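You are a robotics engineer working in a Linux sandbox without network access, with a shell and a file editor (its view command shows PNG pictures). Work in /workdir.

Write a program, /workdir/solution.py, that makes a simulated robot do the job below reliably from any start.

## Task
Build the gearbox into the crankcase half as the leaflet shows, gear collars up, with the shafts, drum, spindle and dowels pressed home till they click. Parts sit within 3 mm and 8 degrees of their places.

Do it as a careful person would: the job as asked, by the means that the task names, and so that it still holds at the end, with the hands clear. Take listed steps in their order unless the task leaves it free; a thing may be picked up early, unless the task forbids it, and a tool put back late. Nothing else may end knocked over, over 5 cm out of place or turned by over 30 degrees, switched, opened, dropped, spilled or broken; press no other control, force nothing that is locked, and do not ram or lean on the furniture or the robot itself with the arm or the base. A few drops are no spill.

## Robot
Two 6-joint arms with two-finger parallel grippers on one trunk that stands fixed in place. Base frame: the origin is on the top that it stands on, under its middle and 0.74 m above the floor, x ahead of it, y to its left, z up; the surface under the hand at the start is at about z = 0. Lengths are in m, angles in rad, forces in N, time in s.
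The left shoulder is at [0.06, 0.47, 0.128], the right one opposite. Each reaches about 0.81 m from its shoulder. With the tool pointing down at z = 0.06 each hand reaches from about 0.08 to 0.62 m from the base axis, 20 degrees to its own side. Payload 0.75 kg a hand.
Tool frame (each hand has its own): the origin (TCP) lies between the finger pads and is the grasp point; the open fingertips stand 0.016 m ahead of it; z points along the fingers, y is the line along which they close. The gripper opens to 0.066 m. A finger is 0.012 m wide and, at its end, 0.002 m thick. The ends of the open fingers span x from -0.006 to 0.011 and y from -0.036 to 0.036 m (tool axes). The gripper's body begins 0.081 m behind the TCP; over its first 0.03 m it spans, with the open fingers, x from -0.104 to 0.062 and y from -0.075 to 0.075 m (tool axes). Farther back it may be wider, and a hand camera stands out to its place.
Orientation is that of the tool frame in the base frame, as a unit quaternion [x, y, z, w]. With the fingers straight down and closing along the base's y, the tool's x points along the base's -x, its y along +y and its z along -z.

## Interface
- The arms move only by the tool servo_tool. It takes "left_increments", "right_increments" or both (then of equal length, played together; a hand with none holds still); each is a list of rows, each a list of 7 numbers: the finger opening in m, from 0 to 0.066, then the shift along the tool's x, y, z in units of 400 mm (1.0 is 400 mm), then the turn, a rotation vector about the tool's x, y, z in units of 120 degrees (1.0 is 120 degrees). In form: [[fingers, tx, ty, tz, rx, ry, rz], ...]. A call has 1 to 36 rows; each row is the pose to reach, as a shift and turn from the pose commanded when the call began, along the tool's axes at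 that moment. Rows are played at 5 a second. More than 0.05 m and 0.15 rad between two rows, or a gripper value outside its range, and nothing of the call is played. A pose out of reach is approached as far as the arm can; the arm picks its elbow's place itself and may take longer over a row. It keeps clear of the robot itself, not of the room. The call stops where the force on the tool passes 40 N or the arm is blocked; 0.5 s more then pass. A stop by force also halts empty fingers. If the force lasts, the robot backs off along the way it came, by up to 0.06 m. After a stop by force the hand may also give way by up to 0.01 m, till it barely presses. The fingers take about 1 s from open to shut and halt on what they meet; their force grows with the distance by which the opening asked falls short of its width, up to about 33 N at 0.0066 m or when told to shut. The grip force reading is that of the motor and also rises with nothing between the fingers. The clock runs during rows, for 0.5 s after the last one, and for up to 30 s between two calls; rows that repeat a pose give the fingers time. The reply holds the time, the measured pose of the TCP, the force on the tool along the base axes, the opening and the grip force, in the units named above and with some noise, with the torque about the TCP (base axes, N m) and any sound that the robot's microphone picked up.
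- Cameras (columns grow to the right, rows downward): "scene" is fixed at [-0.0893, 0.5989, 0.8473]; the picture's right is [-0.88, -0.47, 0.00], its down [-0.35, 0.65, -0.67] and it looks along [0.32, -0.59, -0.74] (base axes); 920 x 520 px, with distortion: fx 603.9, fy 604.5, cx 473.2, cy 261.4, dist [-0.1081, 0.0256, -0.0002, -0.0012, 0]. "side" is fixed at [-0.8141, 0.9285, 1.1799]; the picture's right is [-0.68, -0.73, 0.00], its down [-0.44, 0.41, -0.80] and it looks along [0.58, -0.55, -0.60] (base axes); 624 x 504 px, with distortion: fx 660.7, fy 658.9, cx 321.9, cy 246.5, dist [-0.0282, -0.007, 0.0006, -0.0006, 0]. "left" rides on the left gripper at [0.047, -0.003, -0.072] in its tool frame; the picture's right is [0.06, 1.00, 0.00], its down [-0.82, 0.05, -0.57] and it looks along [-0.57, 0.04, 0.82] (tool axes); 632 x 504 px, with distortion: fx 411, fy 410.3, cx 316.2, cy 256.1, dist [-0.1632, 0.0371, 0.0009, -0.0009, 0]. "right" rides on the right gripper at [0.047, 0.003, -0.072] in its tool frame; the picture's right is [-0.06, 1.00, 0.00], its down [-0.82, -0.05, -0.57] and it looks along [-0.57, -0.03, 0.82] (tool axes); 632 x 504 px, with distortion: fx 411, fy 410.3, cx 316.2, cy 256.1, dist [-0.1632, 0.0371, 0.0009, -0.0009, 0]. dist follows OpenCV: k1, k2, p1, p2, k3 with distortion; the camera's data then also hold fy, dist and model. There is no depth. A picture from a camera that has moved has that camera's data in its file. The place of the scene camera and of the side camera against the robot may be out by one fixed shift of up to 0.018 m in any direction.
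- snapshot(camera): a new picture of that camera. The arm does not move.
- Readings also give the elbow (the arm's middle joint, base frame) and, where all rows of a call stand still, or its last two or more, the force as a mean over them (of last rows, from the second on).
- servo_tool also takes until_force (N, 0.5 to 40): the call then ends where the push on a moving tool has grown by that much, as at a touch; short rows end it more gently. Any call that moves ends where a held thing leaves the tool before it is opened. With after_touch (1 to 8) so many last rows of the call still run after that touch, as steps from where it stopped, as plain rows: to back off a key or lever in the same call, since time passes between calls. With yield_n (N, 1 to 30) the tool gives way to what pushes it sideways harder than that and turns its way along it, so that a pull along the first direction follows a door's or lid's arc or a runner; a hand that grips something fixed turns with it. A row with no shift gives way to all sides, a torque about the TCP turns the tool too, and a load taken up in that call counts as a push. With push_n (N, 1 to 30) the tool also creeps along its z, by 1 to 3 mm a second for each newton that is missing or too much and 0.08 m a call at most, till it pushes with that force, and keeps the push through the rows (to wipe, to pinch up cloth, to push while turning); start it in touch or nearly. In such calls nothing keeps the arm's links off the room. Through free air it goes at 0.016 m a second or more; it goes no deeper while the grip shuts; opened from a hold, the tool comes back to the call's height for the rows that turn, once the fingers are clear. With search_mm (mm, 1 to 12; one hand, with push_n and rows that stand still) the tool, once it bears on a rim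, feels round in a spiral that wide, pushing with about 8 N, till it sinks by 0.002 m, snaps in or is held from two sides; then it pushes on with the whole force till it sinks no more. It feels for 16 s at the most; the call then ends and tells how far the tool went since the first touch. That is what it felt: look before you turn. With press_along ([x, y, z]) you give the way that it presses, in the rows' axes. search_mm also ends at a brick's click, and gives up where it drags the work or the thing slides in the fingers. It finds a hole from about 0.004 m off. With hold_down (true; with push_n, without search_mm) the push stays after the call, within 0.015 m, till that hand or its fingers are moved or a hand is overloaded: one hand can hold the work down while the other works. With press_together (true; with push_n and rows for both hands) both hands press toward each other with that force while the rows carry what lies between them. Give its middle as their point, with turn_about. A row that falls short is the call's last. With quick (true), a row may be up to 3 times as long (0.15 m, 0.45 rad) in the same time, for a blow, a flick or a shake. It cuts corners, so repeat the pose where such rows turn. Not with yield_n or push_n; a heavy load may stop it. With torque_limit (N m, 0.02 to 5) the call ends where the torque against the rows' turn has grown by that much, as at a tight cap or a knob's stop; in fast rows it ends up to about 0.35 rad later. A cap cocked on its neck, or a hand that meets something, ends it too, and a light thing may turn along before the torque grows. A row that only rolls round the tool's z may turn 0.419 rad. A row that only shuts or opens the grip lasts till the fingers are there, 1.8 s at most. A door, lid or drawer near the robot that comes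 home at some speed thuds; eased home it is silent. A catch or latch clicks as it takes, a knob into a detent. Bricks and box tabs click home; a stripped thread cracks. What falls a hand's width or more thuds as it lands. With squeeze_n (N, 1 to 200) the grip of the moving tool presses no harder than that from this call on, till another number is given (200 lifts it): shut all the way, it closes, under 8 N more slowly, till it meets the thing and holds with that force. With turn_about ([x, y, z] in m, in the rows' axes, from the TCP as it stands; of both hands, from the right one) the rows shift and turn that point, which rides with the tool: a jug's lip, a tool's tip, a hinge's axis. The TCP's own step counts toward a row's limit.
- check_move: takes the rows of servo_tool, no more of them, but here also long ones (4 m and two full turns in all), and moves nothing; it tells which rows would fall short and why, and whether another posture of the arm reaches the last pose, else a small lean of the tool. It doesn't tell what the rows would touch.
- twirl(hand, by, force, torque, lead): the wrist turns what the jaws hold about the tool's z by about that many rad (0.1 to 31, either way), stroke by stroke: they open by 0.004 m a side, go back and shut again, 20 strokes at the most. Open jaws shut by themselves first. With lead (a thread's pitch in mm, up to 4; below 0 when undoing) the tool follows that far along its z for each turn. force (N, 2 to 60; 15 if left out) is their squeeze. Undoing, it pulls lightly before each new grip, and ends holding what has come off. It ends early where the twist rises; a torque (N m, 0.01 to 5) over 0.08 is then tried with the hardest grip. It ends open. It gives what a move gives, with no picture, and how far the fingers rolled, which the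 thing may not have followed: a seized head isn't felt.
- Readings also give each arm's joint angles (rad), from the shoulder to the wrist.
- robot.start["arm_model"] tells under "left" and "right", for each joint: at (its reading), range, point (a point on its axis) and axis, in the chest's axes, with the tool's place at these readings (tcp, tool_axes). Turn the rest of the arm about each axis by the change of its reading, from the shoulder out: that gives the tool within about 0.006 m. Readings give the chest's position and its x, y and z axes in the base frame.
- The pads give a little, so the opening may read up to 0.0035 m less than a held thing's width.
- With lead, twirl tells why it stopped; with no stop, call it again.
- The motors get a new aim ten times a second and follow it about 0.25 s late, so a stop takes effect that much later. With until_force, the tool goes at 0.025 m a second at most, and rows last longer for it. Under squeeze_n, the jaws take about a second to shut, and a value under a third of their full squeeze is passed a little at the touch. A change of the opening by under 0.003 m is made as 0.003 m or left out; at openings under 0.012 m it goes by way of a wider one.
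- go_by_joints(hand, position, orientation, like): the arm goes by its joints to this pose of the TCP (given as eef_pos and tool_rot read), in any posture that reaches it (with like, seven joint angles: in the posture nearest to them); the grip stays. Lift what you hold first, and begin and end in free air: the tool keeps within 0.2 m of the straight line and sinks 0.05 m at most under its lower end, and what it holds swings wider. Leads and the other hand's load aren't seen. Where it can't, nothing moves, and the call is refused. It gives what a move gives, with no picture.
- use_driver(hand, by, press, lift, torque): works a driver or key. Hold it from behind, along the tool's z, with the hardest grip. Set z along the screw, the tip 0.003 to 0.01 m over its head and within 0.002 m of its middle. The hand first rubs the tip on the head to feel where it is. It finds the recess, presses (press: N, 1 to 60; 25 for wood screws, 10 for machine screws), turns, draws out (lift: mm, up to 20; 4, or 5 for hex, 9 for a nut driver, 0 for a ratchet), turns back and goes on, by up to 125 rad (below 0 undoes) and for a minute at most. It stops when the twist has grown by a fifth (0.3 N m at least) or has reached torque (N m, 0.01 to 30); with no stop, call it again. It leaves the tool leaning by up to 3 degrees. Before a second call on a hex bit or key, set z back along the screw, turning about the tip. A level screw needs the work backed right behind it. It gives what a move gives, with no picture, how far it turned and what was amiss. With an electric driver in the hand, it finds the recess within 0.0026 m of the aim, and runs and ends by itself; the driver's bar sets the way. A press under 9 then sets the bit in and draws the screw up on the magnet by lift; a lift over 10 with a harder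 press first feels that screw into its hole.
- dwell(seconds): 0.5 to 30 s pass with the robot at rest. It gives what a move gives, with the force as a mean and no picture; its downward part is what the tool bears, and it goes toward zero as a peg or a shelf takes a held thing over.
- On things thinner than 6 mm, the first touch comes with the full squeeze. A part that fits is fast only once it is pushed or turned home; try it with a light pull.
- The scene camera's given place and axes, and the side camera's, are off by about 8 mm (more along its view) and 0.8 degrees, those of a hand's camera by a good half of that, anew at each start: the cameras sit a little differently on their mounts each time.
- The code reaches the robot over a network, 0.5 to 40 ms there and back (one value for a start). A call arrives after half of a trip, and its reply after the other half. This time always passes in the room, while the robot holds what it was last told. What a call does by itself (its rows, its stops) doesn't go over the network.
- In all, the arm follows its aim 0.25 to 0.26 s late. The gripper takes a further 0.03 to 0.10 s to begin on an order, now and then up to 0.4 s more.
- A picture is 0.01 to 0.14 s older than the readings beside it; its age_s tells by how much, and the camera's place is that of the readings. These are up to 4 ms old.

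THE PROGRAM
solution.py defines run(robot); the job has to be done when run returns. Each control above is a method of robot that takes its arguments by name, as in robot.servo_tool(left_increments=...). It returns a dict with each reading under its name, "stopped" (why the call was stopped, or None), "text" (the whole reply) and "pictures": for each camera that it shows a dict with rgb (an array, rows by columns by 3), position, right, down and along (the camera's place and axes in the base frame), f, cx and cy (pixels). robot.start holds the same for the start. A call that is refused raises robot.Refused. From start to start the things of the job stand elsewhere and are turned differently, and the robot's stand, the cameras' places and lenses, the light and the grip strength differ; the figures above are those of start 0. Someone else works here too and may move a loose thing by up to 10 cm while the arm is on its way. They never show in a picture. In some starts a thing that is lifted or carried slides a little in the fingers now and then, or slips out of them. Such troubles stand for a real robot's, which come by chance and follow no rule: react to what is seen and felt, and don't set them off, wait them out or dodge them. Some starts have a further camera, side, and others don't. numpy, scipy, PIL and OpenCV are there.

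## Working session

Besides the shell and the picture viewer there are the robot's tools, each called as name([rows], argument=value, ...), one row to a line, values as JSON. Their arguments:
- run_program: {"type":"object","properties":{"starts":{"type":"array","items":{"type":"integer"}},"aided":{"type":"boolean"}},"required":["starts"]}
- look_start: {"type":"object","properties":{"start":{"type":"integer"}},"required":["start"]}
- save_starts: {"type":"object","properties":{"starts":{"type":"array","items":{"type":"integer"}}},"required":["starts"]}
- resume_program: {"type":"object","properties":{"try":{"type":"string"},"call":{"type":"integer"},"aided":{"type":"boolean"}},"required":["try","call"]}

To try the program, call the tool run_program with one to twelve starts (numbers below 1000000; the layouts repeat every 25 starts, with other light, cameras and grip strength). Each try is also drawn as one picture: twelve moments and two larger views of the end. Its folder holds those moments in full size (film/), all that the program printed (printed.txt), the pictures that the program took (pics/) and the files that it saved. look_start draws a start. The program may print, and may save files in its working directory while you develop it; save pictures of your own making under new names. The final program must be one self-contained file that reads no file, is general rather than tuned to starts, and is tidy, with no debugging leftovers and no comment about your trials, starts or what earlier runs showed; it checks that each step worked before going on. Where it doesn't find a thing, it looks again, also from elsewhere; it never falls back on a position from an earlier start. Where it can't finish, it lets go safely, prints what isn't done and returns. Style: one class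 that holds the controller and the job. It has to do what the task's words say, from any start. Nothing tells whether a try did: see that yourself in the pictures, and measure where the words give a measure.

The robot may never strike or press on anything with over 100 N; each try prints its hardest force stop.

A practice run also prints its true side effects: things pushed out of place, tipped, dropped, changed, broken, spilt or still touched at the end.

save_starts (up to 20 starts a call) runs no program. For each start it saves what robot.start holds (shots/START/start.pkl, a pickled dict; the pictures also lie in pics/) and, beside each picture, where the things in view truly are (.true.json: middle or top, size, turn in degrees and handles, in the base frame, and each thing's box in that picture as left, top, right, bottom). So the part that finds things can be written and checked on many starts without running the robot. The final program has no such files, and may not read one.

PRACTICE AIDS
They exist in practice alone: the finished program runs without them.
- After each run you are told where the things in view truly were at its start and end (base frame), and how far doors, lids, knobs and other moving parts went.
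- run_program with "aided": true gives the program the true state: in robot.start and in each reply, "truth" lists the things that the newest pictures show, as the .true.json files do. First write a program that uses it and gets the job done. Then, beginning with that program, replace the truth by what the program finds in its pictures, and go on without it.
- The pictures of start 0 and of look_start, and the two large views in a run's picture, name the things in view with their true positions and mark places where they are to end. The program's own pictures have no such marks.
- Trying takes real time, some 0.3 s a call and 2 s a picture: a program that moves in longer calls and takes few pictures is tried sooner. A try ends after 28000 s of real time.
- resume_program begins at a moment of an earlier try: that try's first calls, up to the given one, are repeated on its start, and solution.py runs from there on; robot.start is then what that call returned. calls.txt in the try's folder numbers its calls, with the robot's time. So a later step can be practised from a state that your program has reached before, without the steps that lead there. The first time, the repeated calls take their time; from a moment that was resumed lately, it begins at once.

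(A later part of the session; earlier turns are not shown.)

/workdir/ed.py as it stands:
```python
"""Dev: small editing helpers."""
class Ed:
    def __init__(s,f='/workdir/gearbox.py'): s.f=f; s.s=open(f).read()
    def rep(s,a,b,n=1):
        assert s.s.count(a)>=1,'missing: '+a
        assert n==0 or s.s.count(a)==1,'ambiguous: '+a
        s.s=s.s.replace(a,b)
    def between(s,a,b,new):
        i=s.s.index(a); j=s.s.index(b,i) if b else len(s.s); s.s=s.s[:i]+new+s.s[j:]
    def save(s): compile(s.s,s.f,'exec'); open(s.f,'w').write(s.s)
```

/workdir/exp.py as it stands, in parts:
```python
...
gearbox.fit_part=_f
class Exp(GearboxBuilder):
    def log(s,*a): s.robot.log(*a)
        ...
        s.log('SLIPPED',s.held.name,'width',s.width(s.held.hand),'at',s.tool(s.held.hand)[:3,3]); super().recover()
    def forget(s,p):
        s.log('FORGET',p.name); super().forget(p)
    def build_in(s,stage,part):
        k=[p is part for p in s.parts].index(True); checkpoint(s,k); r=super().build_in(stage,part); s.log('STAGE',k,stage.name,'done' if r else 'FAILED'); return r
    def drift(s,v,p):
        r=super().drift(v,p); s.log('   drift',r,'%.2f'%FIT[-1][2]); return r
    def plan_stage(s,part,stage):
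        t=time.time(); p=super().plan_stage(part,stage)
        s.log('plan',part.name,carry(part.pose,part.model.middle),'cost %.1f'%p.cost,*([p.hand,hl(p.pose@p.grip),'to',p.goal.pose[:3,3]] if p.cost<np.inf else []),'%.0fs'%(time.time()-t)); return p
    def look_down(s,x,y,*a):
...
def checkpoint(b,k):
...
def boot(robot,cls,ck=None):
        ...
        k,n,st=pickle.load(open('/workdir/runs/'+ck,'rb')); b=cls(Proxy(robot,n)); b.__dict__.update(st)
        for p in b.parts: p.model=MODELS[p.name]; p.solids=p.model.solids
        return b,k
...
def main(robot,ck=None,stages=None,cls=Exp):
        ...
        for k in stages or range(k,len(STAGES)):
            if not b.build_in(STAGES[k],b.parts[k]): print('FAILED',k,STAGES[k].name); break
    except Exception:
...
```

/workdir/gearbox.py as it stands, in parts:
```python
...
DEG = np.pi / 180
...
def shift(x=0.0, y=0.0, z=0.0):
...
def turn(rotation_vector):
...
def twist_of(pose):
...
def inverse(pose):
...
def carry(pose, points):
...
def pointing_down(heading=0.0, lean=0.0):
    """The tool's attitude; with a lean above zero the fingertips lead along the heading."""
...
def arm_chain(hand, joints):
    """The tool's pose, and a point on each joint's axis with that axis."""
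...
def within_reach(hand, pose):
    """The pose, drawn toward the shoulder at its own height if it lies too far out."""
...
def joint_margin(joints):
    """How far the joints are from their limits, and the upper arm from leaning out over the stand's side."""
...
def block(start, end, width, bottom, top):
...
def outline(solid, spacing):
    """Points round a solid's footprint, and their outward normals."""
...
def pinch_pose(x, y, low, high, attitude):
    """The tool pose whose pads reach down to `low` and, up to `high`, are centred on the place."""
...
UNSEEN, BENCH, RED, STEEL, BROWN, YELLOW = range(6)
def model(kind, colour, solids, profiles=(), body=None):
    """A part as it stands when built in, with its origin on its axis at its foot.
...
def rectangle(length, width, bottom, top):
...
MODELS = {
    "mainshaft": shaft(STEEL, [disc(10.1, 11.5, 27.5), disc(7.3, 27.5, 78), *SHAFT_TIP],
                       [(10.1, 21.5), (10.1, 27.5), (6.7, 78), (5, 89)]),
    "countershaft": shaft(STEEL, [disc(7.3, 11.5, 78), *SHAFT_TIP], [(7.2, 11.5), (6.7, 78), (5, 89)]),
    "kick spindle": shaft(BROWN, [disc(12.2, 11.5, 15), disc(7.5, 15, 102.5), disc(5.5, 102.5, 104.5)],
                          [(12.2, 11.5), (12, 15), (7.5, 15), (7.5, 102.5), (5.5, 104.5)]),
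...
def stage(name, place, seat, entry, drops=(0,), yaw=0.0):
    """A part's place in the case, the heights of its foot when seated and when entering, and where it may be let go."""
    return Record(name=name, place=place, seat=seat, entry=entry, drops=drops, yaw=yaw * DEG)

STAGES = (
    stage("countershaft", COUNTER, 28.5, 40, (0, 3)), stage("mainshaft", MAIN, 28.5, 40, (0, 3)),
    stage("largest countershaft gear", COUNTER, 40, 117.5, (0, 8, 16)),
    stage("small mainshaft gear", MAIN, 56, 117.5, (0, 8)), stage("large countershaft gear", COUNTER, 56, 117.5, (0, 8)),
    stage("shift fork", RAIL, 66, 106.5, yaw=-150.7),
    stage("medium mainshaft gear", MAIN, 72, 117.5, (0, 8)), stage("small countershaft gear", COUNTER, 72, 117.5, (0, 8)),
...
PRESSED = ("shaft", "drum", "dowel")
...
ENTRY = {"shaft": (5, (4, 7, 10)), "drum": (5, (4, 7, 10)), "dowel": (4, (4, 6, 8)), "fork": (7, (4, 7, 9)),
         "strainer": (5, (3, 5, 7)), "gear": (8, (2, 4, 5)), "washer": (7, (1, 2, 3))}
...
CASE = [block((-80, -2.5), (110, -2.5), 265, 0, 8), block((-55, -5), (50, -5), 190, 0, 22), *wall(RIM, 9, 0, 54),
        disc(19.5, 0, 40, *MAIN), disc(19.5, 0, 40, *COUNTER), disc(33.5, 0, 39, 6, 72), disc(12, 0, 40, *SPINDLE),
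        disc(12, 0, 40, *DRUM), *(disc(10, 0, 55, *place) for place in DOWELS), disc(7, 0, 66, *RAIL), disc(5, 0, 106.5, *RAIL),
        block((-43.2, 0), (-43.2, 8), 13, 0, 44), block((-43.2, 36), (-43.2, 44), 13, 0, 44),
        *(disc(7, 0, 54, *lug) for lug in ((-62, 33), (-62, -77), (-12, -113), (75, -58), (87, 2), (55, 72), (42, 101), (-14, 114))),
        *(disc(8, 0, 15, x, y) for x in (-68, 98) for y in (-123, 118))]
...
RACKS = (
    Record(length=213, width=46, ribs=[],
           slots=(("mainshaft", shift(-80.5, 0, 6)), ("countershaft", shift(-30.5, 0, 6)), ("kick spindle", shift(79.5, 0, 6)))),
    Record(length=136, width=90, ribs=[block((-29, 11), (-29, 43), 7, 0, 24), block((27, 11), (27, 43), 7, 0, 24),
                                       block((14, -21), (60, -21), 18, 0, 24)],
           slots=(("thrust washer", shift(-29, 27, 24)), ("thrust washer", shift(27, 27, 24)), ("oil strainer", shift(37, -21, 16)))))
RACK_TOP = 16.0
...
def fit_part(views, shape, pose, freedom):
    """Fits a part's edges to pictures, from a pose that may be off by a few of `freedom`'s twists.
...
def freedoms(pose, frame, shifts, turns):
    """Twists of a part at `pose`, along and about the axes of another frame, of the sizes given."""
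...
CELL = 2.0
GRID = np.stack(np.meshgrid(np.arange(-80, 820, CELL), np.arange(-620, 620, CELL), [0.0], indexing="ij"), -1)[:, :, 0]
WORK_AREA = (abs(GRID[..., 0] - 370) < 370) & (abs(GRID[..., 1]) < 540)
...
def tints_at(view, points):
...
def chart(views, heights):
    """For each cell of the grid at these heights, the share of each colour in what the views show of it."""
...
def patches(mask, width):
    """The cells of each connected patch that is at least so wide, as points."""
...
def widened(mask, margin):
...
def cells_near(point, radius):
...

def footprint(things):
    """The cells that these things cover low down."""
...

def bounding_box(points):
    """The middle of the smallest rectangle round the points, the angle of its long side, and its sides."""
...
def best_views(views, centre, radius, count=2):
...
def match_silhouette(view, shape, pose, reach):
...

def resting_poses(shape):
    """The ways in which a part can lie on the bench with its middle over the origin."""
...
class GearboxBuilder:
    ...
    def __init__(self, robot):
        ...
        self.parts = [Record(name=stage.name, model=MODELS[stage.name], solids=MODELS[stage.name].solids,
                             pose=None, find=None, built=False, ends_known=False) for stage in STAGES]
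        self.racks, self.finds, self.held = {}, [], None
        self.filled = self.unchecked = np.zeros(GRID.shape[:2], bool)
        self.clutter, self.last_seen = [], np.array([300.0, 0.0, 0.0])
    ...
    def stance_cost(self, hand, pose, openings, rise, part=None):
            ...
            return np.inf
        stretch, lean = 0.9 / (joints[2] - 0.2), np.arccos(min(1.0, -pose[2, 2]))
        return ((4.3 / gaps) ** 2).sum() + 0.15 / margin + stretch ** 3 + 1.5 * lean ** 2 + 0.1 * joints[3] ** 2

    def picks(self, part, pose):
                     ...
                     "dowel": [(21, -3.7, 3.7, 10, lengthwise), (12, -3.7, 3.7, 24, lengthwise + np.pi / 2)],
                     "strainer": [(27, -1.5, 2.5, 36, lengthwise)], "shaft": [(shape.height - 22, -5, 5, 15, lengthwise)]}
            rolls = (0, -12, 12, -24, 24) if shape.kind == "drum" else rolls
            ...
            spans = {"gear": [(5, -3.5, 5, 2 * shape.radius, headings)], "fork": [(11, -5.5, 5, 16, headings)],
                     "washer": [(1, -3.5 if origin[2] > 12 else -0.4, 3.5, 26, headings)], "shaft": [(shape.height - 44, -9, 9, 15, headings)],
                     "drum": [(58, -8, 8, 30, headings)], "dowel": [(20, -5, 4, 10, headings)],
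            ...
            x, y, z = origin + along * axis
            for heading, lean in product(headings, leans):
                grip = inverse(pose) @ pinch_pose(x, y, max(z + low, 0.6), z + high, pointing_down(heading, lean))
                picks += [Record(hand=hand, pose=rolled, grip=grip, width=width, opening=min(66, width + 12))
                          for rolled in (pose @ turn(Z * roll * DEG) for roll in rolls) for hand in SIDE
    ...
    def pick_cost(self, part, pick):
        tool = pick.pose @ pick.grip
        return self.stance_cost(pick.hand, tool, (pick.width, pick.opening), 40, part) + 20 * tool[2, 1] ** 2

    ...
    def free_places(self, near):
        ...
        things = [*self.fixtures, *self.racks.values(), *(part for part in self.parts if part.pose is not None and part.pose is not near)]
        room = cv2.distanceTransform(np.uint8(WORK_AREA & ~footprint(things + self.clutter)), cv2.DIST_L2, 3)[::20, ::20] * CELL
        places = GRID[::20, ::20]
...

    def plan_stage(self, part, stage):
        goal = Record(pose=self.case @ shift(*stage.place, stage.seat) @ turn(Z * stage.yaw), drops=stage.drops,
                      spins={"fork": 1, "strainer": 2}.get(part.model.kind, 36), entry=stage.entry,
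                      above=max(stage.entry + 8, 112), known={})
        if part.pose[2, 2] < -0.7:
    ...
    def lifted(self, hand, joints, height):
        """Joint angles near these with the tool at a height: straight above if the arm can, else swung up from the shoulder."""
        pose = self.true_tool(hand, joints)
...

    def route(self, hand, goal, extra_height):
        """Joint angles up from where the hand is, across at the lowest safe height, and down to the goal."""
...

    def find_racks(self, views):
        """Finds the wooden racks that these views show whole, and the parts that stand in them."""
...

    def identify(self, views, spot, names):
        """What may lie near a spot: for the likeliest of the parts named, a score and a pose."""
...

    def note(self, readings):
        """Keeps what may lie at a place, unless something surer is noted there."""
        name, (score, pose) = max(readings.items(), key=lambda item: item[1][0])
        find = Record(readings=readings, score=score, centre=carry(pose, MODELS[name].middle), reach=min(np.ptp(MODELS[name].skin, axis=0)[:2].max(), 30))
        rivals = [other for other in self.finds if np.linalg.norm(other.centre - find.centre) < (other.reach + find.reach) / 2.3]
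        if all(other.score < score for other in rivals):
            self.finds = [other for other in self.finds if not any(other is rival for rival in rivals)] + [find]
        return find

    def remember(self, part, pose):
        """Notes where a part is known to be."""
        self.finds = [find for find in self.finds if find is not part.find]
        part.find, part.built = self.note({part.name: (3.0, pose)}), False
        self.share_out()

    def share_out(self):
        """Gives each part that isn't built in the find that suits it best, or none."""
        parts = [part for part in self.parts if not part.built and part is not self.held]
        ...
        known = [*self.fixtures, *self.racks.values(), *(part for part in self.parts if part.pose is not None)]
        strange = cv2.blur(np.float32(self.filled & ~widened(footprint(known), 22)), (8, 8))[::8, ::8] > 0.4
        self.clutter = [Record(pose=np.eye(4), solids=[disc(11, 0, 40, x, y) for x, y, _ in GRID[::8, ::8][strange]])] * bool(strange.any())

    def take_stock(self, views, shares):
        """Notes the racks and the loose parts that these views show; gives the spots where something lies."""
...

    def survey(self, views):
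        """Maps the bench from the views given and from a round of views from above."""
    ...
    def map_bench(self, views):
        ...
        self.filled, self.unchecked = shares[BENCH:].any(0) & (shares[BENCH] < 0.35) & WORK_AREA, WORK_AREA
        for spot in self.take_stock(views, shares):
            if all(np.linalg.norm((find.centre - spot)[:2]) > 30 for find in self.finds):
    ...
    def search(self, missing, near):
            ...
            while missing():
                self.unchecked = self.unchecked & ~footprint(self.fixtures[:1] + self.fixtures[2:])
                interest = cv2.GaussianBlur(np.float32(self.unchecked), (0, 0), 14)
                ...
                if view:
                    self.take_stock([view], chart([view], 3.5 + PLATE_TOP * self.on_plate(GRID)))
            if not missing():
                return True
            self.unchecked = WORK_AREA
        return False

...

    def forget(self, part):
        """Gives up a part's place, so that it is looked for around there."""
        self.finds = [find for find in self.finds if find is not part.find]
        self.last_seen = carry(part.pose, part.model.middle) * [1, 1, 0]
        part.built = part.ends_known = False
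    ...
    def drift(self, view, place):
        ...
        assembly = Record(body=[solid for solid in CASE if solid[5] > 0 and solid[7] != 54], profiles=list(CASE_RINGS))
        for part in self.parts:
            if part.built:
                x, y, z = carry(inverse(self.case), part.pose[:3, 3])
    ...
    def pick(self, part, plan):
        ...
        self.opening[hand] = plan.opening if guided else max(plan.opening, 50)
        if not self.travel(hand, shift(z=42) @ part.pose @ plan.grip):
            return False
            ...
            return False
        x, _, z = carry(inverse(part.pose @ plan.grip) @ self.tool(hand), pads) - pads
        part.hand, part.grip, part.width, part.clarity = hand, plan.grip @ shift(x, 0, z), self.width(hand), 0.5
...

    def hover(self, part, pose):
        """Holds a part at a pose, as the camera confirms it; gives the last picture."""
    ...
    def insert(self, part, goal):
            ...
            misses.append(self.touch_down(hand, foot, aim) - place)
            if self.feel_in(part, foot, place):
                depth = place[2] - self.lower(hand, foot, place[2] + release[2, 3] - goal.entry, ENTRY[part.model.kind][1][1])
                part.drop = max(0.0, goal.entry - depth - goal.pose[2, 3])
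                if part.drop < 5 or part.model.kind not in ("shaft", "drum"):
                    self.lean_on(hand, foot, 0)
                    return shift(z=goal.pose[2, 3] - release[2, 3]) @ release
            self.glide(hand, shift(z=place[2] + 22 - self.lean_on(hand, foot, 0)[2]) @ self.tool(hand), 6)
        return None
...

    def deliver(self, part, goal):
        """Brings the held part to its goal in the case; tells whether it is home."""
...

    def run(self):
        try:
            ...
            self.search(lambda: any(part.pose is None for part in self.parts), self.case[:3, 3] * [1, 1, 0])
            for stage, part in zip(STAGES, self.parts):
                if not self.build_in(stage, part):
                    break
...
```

```bash
cd /workdir && cat > tmp/e3.py <<'EOF'
from ed import Ed
e=Ed()
# lifting by the elbow when folded
e.between('''        """Joint angles near these with the tool at a height''','''    def route(self''','''        """Joint angles near these with the tool at a height: straight above if the arm can, else swung up by one joint."""
        pose, hinge = self.true_tool(hand, joints), 2 if joints[2] > 1.3 else 1
        above = self.joints_for(hand, within_reach(hand, shift(z=height - pose[2, 3]) @ pose))
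        if joint_margin(above) > 0 and abs(above - joints).max() < 0.8:
            return above
        for _ in range(3):
            pose, points, axes = arm_chain(hand, joints + self.offsets[hand])
            lever = max(150.0, np.cross(pose[:3, 3] - points[hinge], axes[hinge])[2])
            joints = joints - np.eye(6)[hinge] * max(0.0, height - pose[2, 3]) / lever
        return joints

''')
e.rep('''        stretch, lean = 0.9 / (joints[2] - 0.2), np.arccos(min(1.0, -pose[2, 2]))
        return ((4.3 / gaps) ** 2).sum() + 0.15 / margin + stretch ** 3 + 1.5 * lean ** 2 + 0.1 * joints[3] ** 2''',
'''        stretch, fold, lean = 0.9 / (joints[2] - 0.2), max(0.0, joints[2] - 2.5), np.arccos(min(1.0, -pose[2, 2]))
        return ((4.3 / gaps) ** 2).sum() + 0.15 / margin + stretch ** 3 + 40 * fold + 1.5 * lean ** 2 + 0.1 * joints[3] ** 2''')
# relief
e.between('''def footprint(things):''','''def bounding_box''','''def cells_of(points):
    """The rows and the columns of the grid under these points."""
    return tuple(np.clip(((points - GRID[0, 0])[..., axis] / CELL).round().astype(np.int32), 0, GRID.shape[axis] - 1) for axis in (0, 1))


def relief(things):
    """How high these things reach over each cell of the grid, by what they cover low down."""
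    hulls, heights = [], np.zeros(GRID.shape[:2], np.float32)
    for thing in things:
        for solid in thing.solids:
            rim = outline(solid, 8)[0]
            hulls.append(carry(thing.pose, np.r_[rim + Z * solid[6], rim + Z * min(solid[7], solid[6] + 110)]))
    for hull in sorted(hulls, key=lambda points: points[:, 2].max()):
        cv2.fillConvexPoly(heights, cv2.convexHull(np.c_[cells_of(hull)[::-1]]), hull[:, 2].max())
    return heights


def settled(shape, pose, ground):
    """The pose in which a part comes to rest on the ground's relief, propped up where that is uneven."""
    middle, slopes = carry(pose, shape.middle), np.array(list(product(np.arange(-0.48, 0.5, 0.04), repeat=2)))
    points = carry(pose, shape.skin)
    gaps = points[:, 2] - ground[cells_of(points)]
    drops = (gaps + slopes @ (points - middle)[:, :2].T).min(1)
    best = np.argmax(drops - 2 * np.linalg.norm(slopes, axis=1))
    return shift(*middle - Z * drops[best]) @ turn(np.cross(np.r_[slopes[best], 0], Z)) @ shift(*-middle) @ pose


''')
e.rep('''~footprint(things + self.clutter)''','''(relief(things + self.clutter) == 0)''')
e.rep('''widened(footprint(known), 22)''','''widened(relief(known) > 0, 22)''')
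e.rep('''self.unchecked & ~footprint(self.fixtures[:1] + self.fixtures[2:])''','''self.unchecked & (relief(self.fixtures[:1] + self.fixtures[2:]) == 0)''')
e.rep('''def resting_poses(shape):''','''def look_alikes(shape, pose):
    """The poses of a lying part that have much the same silhouette."""
    about_middle = shift(*shape.middle) @ turn(Y * 90 * DEG) @ shift(*-shape.middle)
    return [pose] + {"shaft": [end_for_end(shape, pose)], "strainer": [pose @ about_middle]}.get(shape.kind, [])


def resting_poses(shape):''')
e.rep('''pose=None, find=None, built=False, ends_known=False) for stage in STAGES]
        self.racks, self.finds, self.held = {}, [], None
''','''stage=stage, pose=None, find=None, built=False, fallen=False, ends_known=False) for stage in STAGES]
        self.racks, self.finds, self.held = {}, [], None
        self.mistakes, self.mishaps, self.ground = [], [], np.zeros(GRID.shape[:2], np.float32)
''')
e.between('''    def find_racks(self, views):''','''    def note(self, readings):''','''    def slot_fits(self, views, rack, pose):
        """For each slot of a rack at this pose: its part's name, how surely the part is in it, and the part's pose."""
        for name, slot in rack.slots:
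            shape, place = MODELS[name], pose @ slot
            best = best_views(views, carry(place, shape.middle), 35)
            place, found = fit_part(best, shape, place, freedoms(place, pose, (1.5, 1.5, 0), (0, 0, 0)))
            yield name, (found + 0.5 + max(match_silhouette(view, shape, place, 1)[0] for view in best)) * (found > 0.28), place

    def find_racks(self, views):
        """Finds the wooden racks that these views show whole, and the parts that stand in the racks."""
        shares = chart(views, RACK_TOP - 1)
        wood = cv2.morphologyEx(np.uint8((shares[BROWN] > 0.3) & (shares[BENCH] < 0.35)), cv2.MORPH_CLOSE, np.ones((7, 7)))
        for patch, (index, rack) in product(patches(wood, 22), enumerate(RACKS)):
            centre, angle, length, width = bounding_box(patch)
            if abs(length - rack.length) < 14 and abs(width - rack.width) < 12:
                board = [block((-rack.length / 2, 0), (rack.length / 2, 0), rack.width, 0, RACK_TOP)]
                shape = model("rack", BROWN, board, [rectangle(rack.length, rack.width, 0, RACK_TOP)])
                pose, before = shift(*centre) @ turn(Z * angle), self.racks.get(index)
                pose, _ = fit_part(best_views(views, centre, length / 2, 3), shape, pose, freedoms(pose, pose, (2, 2, 0), (0, 0, 1.5)))
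                pose = max(pose, pose @ turn(Z * np.pi), key=lambda way: way[:3, 0] @ before.pose[:3, 0] if before
                           else sum(score for _, score, _ in self.slot_fits(views, rack, way)))
                self.racks[index] = Record(pose=pose, solids=board + rack.ribs)
        for index, rack in self.racks.items():
            for name, score, pose in self.slot_fits(views, RACKS[index], rack.pose):
                self.note({name: (score, pose)})
        self.ground = relief([Record(pose=self.case, solids=CASE[:1]), *self.racks.values()])

    def resting_freedom(self, shape, pose, reach):
        """How a resting part may differ from its pose; on uneven ground it may also be tilted."""
        points = carry(pose, shape.skin)
        under = np.array([self.ground[cells_of(points + 3 * way)] for way in (X, Y, -X, -Y)])
        propped = np.ptp(under) > 3 and (pose[2, 2] < 0.995 or shape.kind in ("gear", "fork"))
        return freedoms(pose, shift(*carry(pose, shape.middle)), (reach, reach, 3 * propped), (5 * propped, 5 * propped, 5))

    def lying_match(self, view, shape, spot):
        """The way of lying near a spot whose silhouette fits a picture best; gives the fit and the pose."""
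        floor = shift(*spot[:2], np.median(self.ground[cells_near(spot, 8)]))
        fit, rest, pose = max(((*match_silhouette(view, shape, floor @ rest, 20), rest) for rest in resting_poses(shape)),
                              key=lambda match: match[0])
        return fit, rest

    def identify(self, views, spot, names):
        """What may lie near a spot: for the likeliest of the parts named, a score and a pose."""
        views = best_views(views, spot, 36, 3)
        floor, guesses, readings = shift(*spot[:2], np.median(self.ground[cells_near(spot, 8)])), [], {}
        colours = tints_at(views[0], floor[:3, 3] + GRID[:16, :16] - GRID[8, 8])
        for name in names:
            shape = MODELS[name]
            if np.mean(colours == shape.colour) > 0.08:
                guesses.append((*max((match_silhouette(views[0], shape, floor @ pose, 20) for pose in resting_poses(shape)),
                                     key=lambda match: match[0]), name))
        for fit, guess, name in sorted(guesses, key=lambda guess: -guess[0])[:3]:
            shape = MODELS[name]
            for pose in look_alikes(shape, guess) if fit > 0.25 else ():
                for reach in (10, 4):
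                    centre = shift(*carry(pose, shape.middle) * [1, 1, 0])
                    fit, pose = match_silhouette(views[0], shape, settled(shape, centre @ levelled(shape, pose), self.ground), reach)
                open_views = [view for view in views if match_silhouette(view, shape, pose, 8)[0] > 0.75 * fit] or views
                pose, found = fit_part(open_views, shape, pose, self.resting_freedom(shape, pose, 1.5))
                score = found + np.mean([match_silhouette(view, shape, pose, 1)[0] for view in open_views])
                score += 0.7 * teeth_fit(open_views, shape, pose) - 0.55 if shape.kind == "gear" else 0
                if score > readings.get(name, (0,))[0] and found > 0.25 and not self.in_case(shape, pose):
                    readings[name] = score, drum_by_grooves(open_views, pose) if shape.kind == "drum" else pose
        return readings

''')
e.between('''    def lying_match(''','''    def identify(''','')
e.between('''    def note(self, readings):''','''    def remember(self''','''    def note(self, readings):
        """Keeps what may lie at a place, unless it is doubtful or something surer is noted there."""
        for name, centre in self.mistakes:
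            if name in readings and np.linalg.norm(carry(readings[name][1], MODELS[name].middle) - centre) < 12:
                readings[name] = readings[name][0] - 0.45, readings[name][1]
        readings = {name: reading for name, reading in readings.items() if reading[0] > 0.85}
        if not readings:
            return None
        name, (score, pose) = max(readings.items(), key=lambda item: item[1][0])
        find = Record(readings=readings, score=score, centre=carry(pose, MODELS[name].middle),
                      reach=min(np.ptp(MODELS[name].skin, axis=0)[:2].max(), 30))
        rivals = [other for other in self.finds if np.linalg.norm(other.centre - find.centre) < (other.reach + find.reach) / 2.3]
        if all(other.score < score for other in rivals):
            self.finds = [other for other in self.finds if not any(other is rival for rival in rivals)] + [find]
        return find

''')
e.rep('''self.note({part.name: (3.0, pose)})''','''self.note({part.name: (9.0, pose)})''')
e.between('''    def take_stock(self, views, shares):''','''    def survey(self, views):''','''    def take_stock(self, views):
        """Notes the racks and the loose parts that these views show; gives the spots where something lies."""
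        self.find_racks(views)
        shares, on_rack = chart(views, 3.5 + self.ground), widened(self.ground > PLATE_TOP + 4, 5)
        seen = shares[BENCH:].any(0)
        clear, bare = ~widened(~seen, 14), shares[BENCH] + shares[RED] * self.on_plate(GRID, 3) + shares[BROWN] * on_rack
        self.filled, self.unchecked = self.filled & (bare < 0.5), self.unchecked & ~clear
        self.finds = [find for find in self.finds if find.centre[2] > 20 or bare[cells_near(find.centre, 12)].mean() < 0.9]
        self.share_out()
        fixed = widened(relief([*self.fixtures[:1], Record(pose=self.case, solids=CASE[1:]), *self.fixtures[2:]]) > 0, 5)
        density = cv2.GaussianBlur(np.float32((1 - bare) * (seen & ~fixed)), (0, 0), 3)
        peaks = (density == cv2.dilate(density, np.ones((11, 11)))) & (density > 0.27) & clear & WORK_AREA
        loose = [part for part in self.parts if not part.built and (part.pose is None or part.pose[2, 2] < 0.7 or part.pose[2, 3] < 3)]
        spots = []
        for spot in GRID[peaks][np.argsort(-density[peaks])]:
            names = {part.name for part in loose if part.fallen or not on_rack[cells_of(spot)]}
            if names and all(np.linalg.norm(spot - other) > 16 for other in spots):
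                spots.append(spot)
                self.note(self.identify(views, spot, sorted(names)))
        self.share_out()
        return spots

''')
e.rep('''        for spot in self.take_stock(views, shares):''','''        for spot in self.take_stock(views):''')
e.rep('''self.take_stock([view], chart([view], 3.5 + PLATE_TOP * self.on_plate(GRID)))''','''self.take_stock([view])''')
e.rep('''            self.unchecked = WORK_AREA
        return False''','''            self.unchecked, self.mistakes = WORK_AREA, self.mistakes[-1:]
        return False''')
# picks on uneven ground
e.rep('''"washer": [(1, -3.5 if origin[2] > 12 else -0.4, 3.5, 26, headings)], "shaft"''','''"washer": [(1, -3.5, 3.5, 26, headings), (1, -0.4, 1, 26, headings)], "shaft"''')
e.rep('''"strainer": [(27, -1.5, 2.5, 36, lengthwise)]''','''"strainer": [(27, -1.9, 2.5, 36, lengthwise)]''')
e.rep('''            for heading, lean in product(headings, leans):
                grip = inverse(pose) @ pinch_pose(x, y, max(z + low, 0.6), z + high, pointing_down(heading, lean))
                picks += [Record(hand=hand, pose=rolled, grip=grip, width=width, opening=min(66, width + 12))''',
'''            clearance = z + low - self.ground[cells_near((x, y), width / 2)].min()
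            for heading, lean in product(headings, leans) if clearance > -1.5 and (low < -1 or clearance < 3) else ():
                grip = inverse(pose) @ pinch_pose(x, y, z + low + max(0.0, 0.8 - clearance), z + high, pointing_down(heading, lean))
                picks += [Record(hand=hand, pose=rolled, grip=grip, width=width, opening=min(66, width + 12), sink=1.5 * (low > -2))''')
e.rep('''        return self.stance_cost(pick.hand, tool, (pick.width, pick.opening), 40, part) + 20 * tool[2, 1] ** 2''',
'''        mishaps = sum(hand == pick.hand and np.linalg.norm(twist_of(inverse(pose) @ tool) * [1, 1, 1, 70, 70, 70]) < 30
                      for hand, pose in self.mishaps)
        return self.stance_cost(pick.hand, tool, (pick.width, pick.opening), 40, part) + 20 * tool[2, 1] ** 2 + 12 * mishaps''')
e.rep('''    def plan_stage(self, part, stage):
        goal = Record(pose=self.case @ shift(*stage.place, stage.seat) @ turn(Z * stage.yaw), drops=stage.drops,
                      spins={"fork": 1, "strainer": 2}.get(part.model.kind, 36), entry=stage.entry,
                      above=max(stage.entry + 8, 112), known={})''','''    def plan_stage(self, part):
        stage = part.stage
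        goal = Record(pose=self.case @ stage.seat, drops=stage.drops, spins={"fork": 1, "strainer": 2}.get(part.model.kind, 36),
                      entry=stage.entry, above=max(stage.entry + 8, 112), known={})''')
e.rep('''    return Record(name=name, place=place, seat=seat, entry=entry, drops=drops, yaw=yaw * DEG)''',
      '''    return Record(name=name, seat=shift(*place, seat) @ turn(Z * yaw * DEG), entry=entry, drops=drops)''')
e.rep('''    def forget(self, part):
        """Gives up a part's place, so that it is looked for around there."""
        self.finds = [find for find in self.finds if find is not part.find]
''','''    def forget(self, part, mistaken=False):
        """Gives up a part's place, so that it is looked for around there."""
        self.finds = [find for find in self.finds if find is not part.find]
        self.mistakes += [(part.name, carry(part.pose, part.model.middle))] * mistaken
''')
e.between('''        if not self.travel(hand, shift(z=42) @ part.pose @ plan.grip):''','''        x, _, z = carry(inverse(part.pose @ plan.grip)''','''        self.mishaps.append((hand, part.pose @ plan.grip))
        if not self.travel(hand, shift(z=42) @ part.pose @ plan.grip):
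            return False
        moved = self.refit_resting(self.look(hand), part, 1.0 if guided else 3.5)
        if moved < np.inf or guided:
            self.glide(hand, shift(z=17) @ part.pose @ plan.grip)
            moved = self.refit_resting(self.look(hand), part, 1.0 if guided else 1.5)
        self.opening[hand] = plan.opening
        if (moved < 4 or guided) and not self.close_in(hand, pads, carry(part.pose @ plan.grip, pads) - Z * plan.sink, 0.7, 1.2):
            self.set_fingers(hand, 0)
        if not -4 < self.width(hand) - plan.width < 2:
            self.set_fingers(hand, plan.opening)
            self.glide(hand, shift(z=40) @ self.tool(hand))
            if moved == np.inf or not guided:
                self.forget(part, mistaken=True)
            return False
        self.mishaps.pop()
''')
# fork wiggle
e.between('''            if self.feel_in(part, foot, place):''','''            self.glide(hand, shift(z=place[2] + 22''','''            if self.feel_in(part, foot, place):
                part.drop = self.ease_down(part, foot, place[2] + release[2, 3] - goal.entry) + release[2, 3] - goal.pose[2, 3]
                if part.drop < 5 or part.model.kind not in ("shaft", "drum"):
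                    return shift(z=goal.pose[2, 3] - release[2, 3]) @ release
''')
e.rep('''    def hover(self, part, pose):''','''    def ease_down(self, part, foot, bottom):
        """Lowers a part that has entered, swinging a fork till its prongs clear the collar; gives how much too high it stays."""
        hand = part.hand
        for swing in (0, 2, -4, 6, -8, 10, -12) if part.model.kind == "fork" else (0,):
            if swing:
                pivot = shift(*carry(self.tool(hand), foot))
                self.glide(hand, shift(z=1.5) @ pivot @ turn(Z * swing * DEG) @ inverse(pivot) @ self.tool(hand), 3, touching=True)
            excess = self.lower(hand, foot, bottom, ENTRY[part.model.kind][1][1]) - bottom
            self.lean_on(hand, foot, 0)
            if excess < 2.2:
                break
        return max(0.0, excess)

    def hover(self, part, pose):''')
e.between('''    def deliver(self, part, goal):''','''    def run(self):''','''    def secure(self, part, view, felt_in):
        """Makes sure that a part which has left the fingers at its place is home, or else notes where it is."""
        seat, pressed, seen = part.pose, part.model.kind in PRESSED, view and self.find_on_post(view, part)
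        self.rise(part.hand, 145)
        if seen is None and not (felt_in and pressed):
            view = self.look_down(*seat[:2, 3], 260)
            seen = view and self.find_on_post(view, part)
        if seen is None and felt_in and (pressed or part.drop < 2.5):
            seen = seat
        if seen is not None and pressed:
            part.built, touched = self.press_home(part)
            seen = (end_for_end(part.model, seat) if part.model.kind == "dowel" else seat) if touched else None
        elif seen is not None:
            part.built = seen[2, 3] < seat[2, 3] + 2.5
        if not part.built and seen is None:
            self.forget(part)
        elif not part.built:
            part.ends_known = True
            self.remember(part, seen)

    def deliver(self, part, goal):
        """Brings the held part to its goal in the case."""
        hand, seat = part.hand, self.insert(part, goal)
        if seat is None:
            self.put_back(part)
            return
        part.built = part.model.kind in ("shaft", "drum") and self.bear_down(hand, inverse(part.grip)[:3, 3])
        self.let_go(part, seat)
        if not part.built:
            self.secure(part, self.look(hand), felt_in=True)
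        self.rise(hand, 145)

    def recover(self):
        """Frees the hand from which a part has slipped, and sees where to look for the part."""
        part, self.held = self.held, None
        hand, tool, seat = part.hand, self.tool(part.hand), self.case @ part.stage.seat
        part.pose, part.fallen = tool @ inverse(part.grip), True
        if self.width(hand) > 1.5:
            self.held, part.width = part, 0.0
            drop = shift(*self.free_places(tool)[0]) @ shift(*-part.pose[:3, 3]) @ tool
            self.travel(hand, shift(z=40) @ drop)
            self.lower(hand, Z * 16, 3, 1)
            self.let_go(part, self.tool(hand) @ inverse(part.grip))
        self.rise(hand, 145)
        if np.linalg.norm((part.pose - seat)[:2, 3]) < 20:
            part.pose, part.drop = seat, (part.stage.entry - seat[2, 3]) * (part.model.kind not in PRESSED)
            self.secure(part, None, felt_in=False)
        else:
            self.forget(part)

    def build_in(self, part):
        """Does one stage of the leaflet; tells whether it is done."""
        for _ in range(14):
            if part.built or not self.search(lambda: part.pose is None, self.last_seen):
                break
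            plan = self.plan_stage(part)
            try:
                if plan.cost == np.inf:
                    self.forget(part, mistaken=True)
                elif not self.pick(part, plan):
                    continue
                elif plan.goal.entry is None:
                    self.lay_down(part, plan.goal.pose)
                else:
                    self.deliver(part, plan.goal)
            except InterruptedError:
                self.recover()
        return part.built

''')
e.rep('''            for stage, part in zip(STAGES, self.parts):
                if not self.build_in(stage, part):''','''            for part in self.parts:
                if not self.build_in(part):''')
e.save()
e=Ed('/workdir/exp.py')
e.rep('''    def forget(s,p):
        s.log('FORGET',p.name); super().forget(p)
    def build_in(s,stage,part):
        k=[p is part for p in s.parts].index(True); checkpoint(s,k); r=super().build_in(stage,part); s.log('STAGE',k,stage.name,'done' if r else 'FAILED'); return r''',
'''    def forget(s,p,**k):
        s.log('FORGET',p.name); super().forget(p,**k)
    def build_in(s,part):
        k=[p is part for p in s.parts].index(True); checkpoint(s,k); s.k=k; r=super().build_in(part); s.log('STAGE',k,part.name,'done' if r else 'FAILED'); return r
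    def pick(s,part,plan):
        r=super().pick(part,plan)
        if r and DROPS.get(s.k):
            h=DROPS[s.k].pop(); s.glide(part.hand,within_reach(part.hand,shift(z=h-25)@s.tool(part.hand)),16); s.log('FORCED DROP from',h)
            s.set_fingers(part.hand,min(66,part.width+14)); s.set_fingers(part.hand,0); raise InterruptedError()
        return r''')
e.rep('''    def plan_stage(s,part,stage):
        t=time.time(); p=super().plan_stage(part,stage)''','''    def plan_stage(s,part):
        t=time.time(); p=super().plan_stage(part)''')
e.rep('''carry(part.pose,part.model.middle),'cost''','''carry(part.pose,part.model.middle),'axis',part.pose[:3,2],'cost''')
e.rep('''class Exp(''','''DROPS={}
class Exp(''')
e.rep('''            if not b.build_in(STAGES[k],b.parts[k]): print('FAILED',k,STAGES[k].name); break''','''            if not b.build_in(b.parts[k]):
                print('FAILED',k,STAGES[k].name)
                if not DROPS: break''')
e.rep('''        for p in b.parts: p.model=MODELS[p.name]; p.solids=p.model.solids''','''        for p in b.parts: p.model=MODELS[p.name]; p.solids=p.model.solids; p.stage=p.__dict__.get('stage')''')
e.save()
EOF
python -m tmp.e3 && grep -n "footprint\|\.place\b\|stage\.yaw" gearbox.py; cat tmp/det.py
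```

```text
164:    """Points round a solid's footprint, and their outward normals."""
from sv import *
import time
from show import overlay
np.set_printoptions(precision=1,suppress=True,linewidth=170)
class Rb: start={'left_width':.066,'right_width':.066}
ims=[]
for n in map(int,sys.argv[1:]):
    views,case=load(n); t=time.time(); b=GearboxBuilder(Rb); b.case=case
    truth=layout_truth(n)
    def err(name,pose):
        c=carry(pose,MODELS[name].middle); ts=[t for t in truth if t['name']==name]
        if not ts: return None
        t=min(ts,key=lambda t:np.linalg.norm(1000*np.array(t['centre'])-c)); return c-1000*np.array(t['centre'])
    b.map_bench(views)
    E=[err(p.name,p.pose) for p in b.parts if p.pose is not None]; m=np.median([e for e in E if e is not None],axis=0)
    print(n,'t %.1f'%(time.time()-t),'offset',m,'finds',len(b.finds),'clutter',len(b.clutter[0].solids) if b.clutter else 0,'unchecked',b.unchecked.sum())
    for p in b.parts:
        if p.pose is None: print('   missing',p.name); continue
        e=err(p.name,p.pose); sc=sorted([r[0] for r in p.find.readings.values()])[::-1]
        if (e is not None and np.linalg.norm(e-m)>4) or sc[0]<1.05 or (len(sc)>1 and sc[0]-sc[1]<.15) or p.find.readings[p.name][0]<sc[0]: print('  ',p.name,None if e is None else e-m,{k:round(r[0],2) for k,r in p.find.readings.items()})
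        if p.model.kind in('drum','dowel'):
            v=best_views(views,carry(p.pose,p.model.middle),40)[0]; im=overlay(v,p.model,[p.pose],size=260,text='%d %.2f'%(n,sc[0]))[...,::-1].copy()
            pts=project(v,carry(p.pose,visible_edges(v,p.model,p.pose,1.)[0])); c=(pts.min(0)+pts.max(0))/2; k=min(4,260/(np.ptp(pts,axis=0).max()+30))
            cv2.circle(im,tuple(((project(v,p.pose[:3,3])-c)*k+130).astype(int)),5,(255,0,0),-1); ims.append(im)
    for f in b.finds:
        if not any(p.find is f for p in b.parts): print('   extra',f.centre,{k:round(r[0],2) for k,r in f.readings.items()})
mont(ims,6)
```

```bash
cd /workdir && grep -A12 -m1 "plan oil strainer" runs/040_start105/log.txt | cut -c1-150; grep -B1 -A8 -m1 "MISSING" runs/040_start103/log.txt | cut -c1-150; cat sv.py
```

```text
[628 741s] plan oil strainer [ 545.1 -305.    33. ] cost 7.1 right (4, 20) to [336.   22.3  26.9] 0s
[630 745s]    rest moved [ 0.1  0.  -0.8] rot [-0.1  0.  -0.3] tilt 0.0 found 0.41  
[632 747s]    rest moved [-4.6 -1.6 -0.3] rot [ 0.1 -0.   0.2] tilt 0.0 found 0.60  
[633 747s]    fingers 48 -> 46.9 tool moved [ 0.4 -0.  -1. ]
[634 748s] FORGET oil strainer
[636 751s] look_down 540.0 -306.0 250 right missing ['oil strainer']
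[636 751s] plan oil strainer [ 540.7 -307.    33. ] cost 7.1 right (4, 20) to [336.   22.3  26.9] 0s
[638 756s]    rest moved [-0.2  0.2 -1.1] rot [ 0.  -0.   0.1] tilt 0.0 found 0.51  
[640 757s]    rest moved [ 0.3  0.1 -0.2] rot [-0.1  0.  -0.4] tilt 0.0 found 0.68  
[645 759s]    close_in 5 -> [-0.2 -0.  -0.2]
[646 760s]    fingers 0 -> 34.8 tool moved [ 0.4 -0.1 -0. ]
[648 761s]    held moved [ 0.8  0.2 -0.1] rot [ 0.1  0.  -0.1] tilt 1.0 found 0.90  w 34.8
[650 765s]    held moved [-0.2 -0.1  0.1] rot [ 0.1  0.2 -0.2] tilt 0.5 found 0.87  w 34.8
[228 256s] plan large countershaft gear [ 609.8 -259.8    8. ] cost 2.8 right (-140, -20) to [374.5 -41.1  56. ] 2s
[232 261s]    rest moved [0. 0. 0.] rot [-0.  0.  0.] tilt 0.0 found 0.07  MISSING
[233 261s]    fingers 64 -> 65.0 tool moved [-0.1  0.  -0.3]
[234 262s] FORGET large countershaft gear
[236 264s] look_down 610.0 -270.0 250 right missing ['large countershaft gear']
[236 266s] plan large countershaft gear [ 546.1 -246.2    8. ] cost 2.4 right (0, 20) to [374.5 -41.1  56. ] 2s
[238 271s]    rest moved [ 0.5 -1.1  0.8] rot [ 0.4 -0.   1.1] tilt 0.0 found 0.70  
[240 272s]    rest moved [-0.1  0.1 -0.3] rot [-0.1  0.  -0.2] tilt 0.0 found 0.64  
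[246 274s]    close_in 6 -> [ 0.5 -0.3 -0.1]
[247 275s]    fingers 0 -> 51.5 tool moved [ 0.2  0.2 -0. ]cat: sv.py: No such file or directory
```

```bash
cd /workdir && cat > tmp/e4.py <<'EOF'
from ed import Ed
e=Ed()
e.rep('''"washer": [(1, -3.5, 3.5, 26, headings), (1, -0.4, 1, 26, headings)], "shaft": [(shape.height - 44, -9, 9, 15, headings)],
                     "drum"''','''"washer": [(1, -3.5, 3.5, 26, headings) if raised else (1, -0.4, 1, 26, headings)],
                     "shaft": [(shape.height - 44, -9, 9, 15, headings)], "drum"''')
e.rep('''            leans = leans[leans > 15 * DEG] if shape.kind == "shaft" else leans
''','''            leans = leans[leans > 15 * DEG] if shape.kind == "shaft" else leans
            raised = origin[2] > np.median(self.ground[cells_near(origin, 13)]) + 2.5
''')
e.between('''            clearance = z + low''','''                picks += [Record(hand=hand''','''            lowest = max(z + low, np.median(self.ground[cells_near((x, y), width / 2)]) + 0.7)
            for heading, lean in product(headings, leans):
                grip = inverse(pose) @ pinch_pose(x, y, lowest, max(z + high, lowest + 1), pointing_down(heading, lean))
''')
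e.rep('''                self.racks[index] = Record(pose=pose, solids=board + rack.ribs)
''','''                if before and np.linalg.norm((pose - before.pose)[:3, 3]) > 6:
                    self.finds = [find for find in self.finds if self.ground[cells_of(find.centre)] < RACK_TOP - 2]
                self.racks[index] = Record(pose=pose, solids=board + rack.ribs)
''')
e.rep('''floor @ pose, 20) for pose''','''floor @ pose, 45 if shape.kind == "shaft" else 20) for pose''')
e.save()
EOF
python -m tmp.e4 && cat tmp/sv.py; ls runs/*/survey.pkl | tr '\n' ' '; du -sh runs; df -h /workdir | tail -1
```

```text
import sys; sys.path.insert(0,'/workdir')
from gearbox import *
import pickle
from truthworld import *
def load(n,run='022'):
    views,case,off,mount=pickle.load(open(f'/workdir/runs/{run}_start{n}/survey.pkl','rb'))
    for v in views: v.channels=colour_channels(v.rgb)
    return views,case
def mont(ims,cols,path='/workdir/tmp/m.png',scale=1):
    h=max(i.shape[0] for i in ims); w=max(i.shape[1] for i in ims)
    M=np.zeros((h*-(-len(ims)//cols),w*cols,3),np.uint8)
    for k,i in enumerate(ims):
        if i.ndim==2: i=np.dstack([i]*3)
        M[k//cols*h:k//cols*h+i.shape[0],k%cols*w:k%cols*w+i.shape[1]]=i
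    if scale!=1: M=cv2.resize(M,None,fx=scale,fy=scale,interpolation=cv2.INTER_AREA if scale<1 else cv2.INTER_CUBIC)
    cv2.imwrite(path,M[...,::-1])
if __name__=='__main__':
    views,case=load(int(sys.argv[1]))
    mont([v.rgb for v in views[16:]],4,scale=0.75)
runs/022_start0/survey.pkl runs/022_start13/survey.pkl runs/022_start15/survey.pkl runs/022_start22/survey.pkl runs/022_start6/survey.pkl runs/022_start7/survey.pkl runs/023_start15/survey.pkl runs/023_start3/survey.pkl runs/023_start7/survey.pkl runs/029_start32/survey.pkl runs/029_start57/survey.pkl runs/029_start7/survey.pkl runs/029_start82/survey.pkl runs/030_start32/survey.pkl runs/030_start57/survey.pkl runs/030_start7/survey.pkl runs/030_start82/survey.pkl runs/032_start0/survey.pkl runs/032_start13/survey.pkl runs/032_start15/survey.pkl runs/032_start7/survey.pkl runs/033_start1/survey.pkl runs/033_start2/survey.pkl runs/033_start3/survey.pkl runs/033_start4/survey.pkl runs/033_start5/survey.pkl runs/033_start6/survey.pkl runs/033_start8/survey.pkl runs/033_start9/survey.pkl runs/034_start2/survey.pkl runs/034_start3/survey.pkl runs/034_start5/survey.pkl runs/034_start6/survey.pkl runs/034_start8/survey.pkl runs/034_start9/survey.pkl runs/036_start2/survey.pkl runs/036_start3/survey.pkl runs/036_start4/survey.pkl runs/036_start6/survey.pkl runs/037_start2/survey.pkl runs/037_start4/survey.pkl runs/037_start6/survey.pkl runs/037_start8/survey.pkl runs/038_start2/survey.pkl runs/038_start4/survey.pkl runs/038_start6/survey.pkl runs/038_start8/survey.pkl runs/039_start10/survey.pkl runs/039_start11/survey.pkl runs/039_start12/survey.pkl runs/039_start14/survey.pkl runs/040_start100/survey.pkl runs/040_start101/survey.pkl runs/040_start102/survey.pkl runs/040_start103/survey.pkl runs/040_start104/survey.pkl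 runs/040_start105/survey.pkl 5.9G	runs
/dev/vda        252G  7.7G   74G  10% /
```

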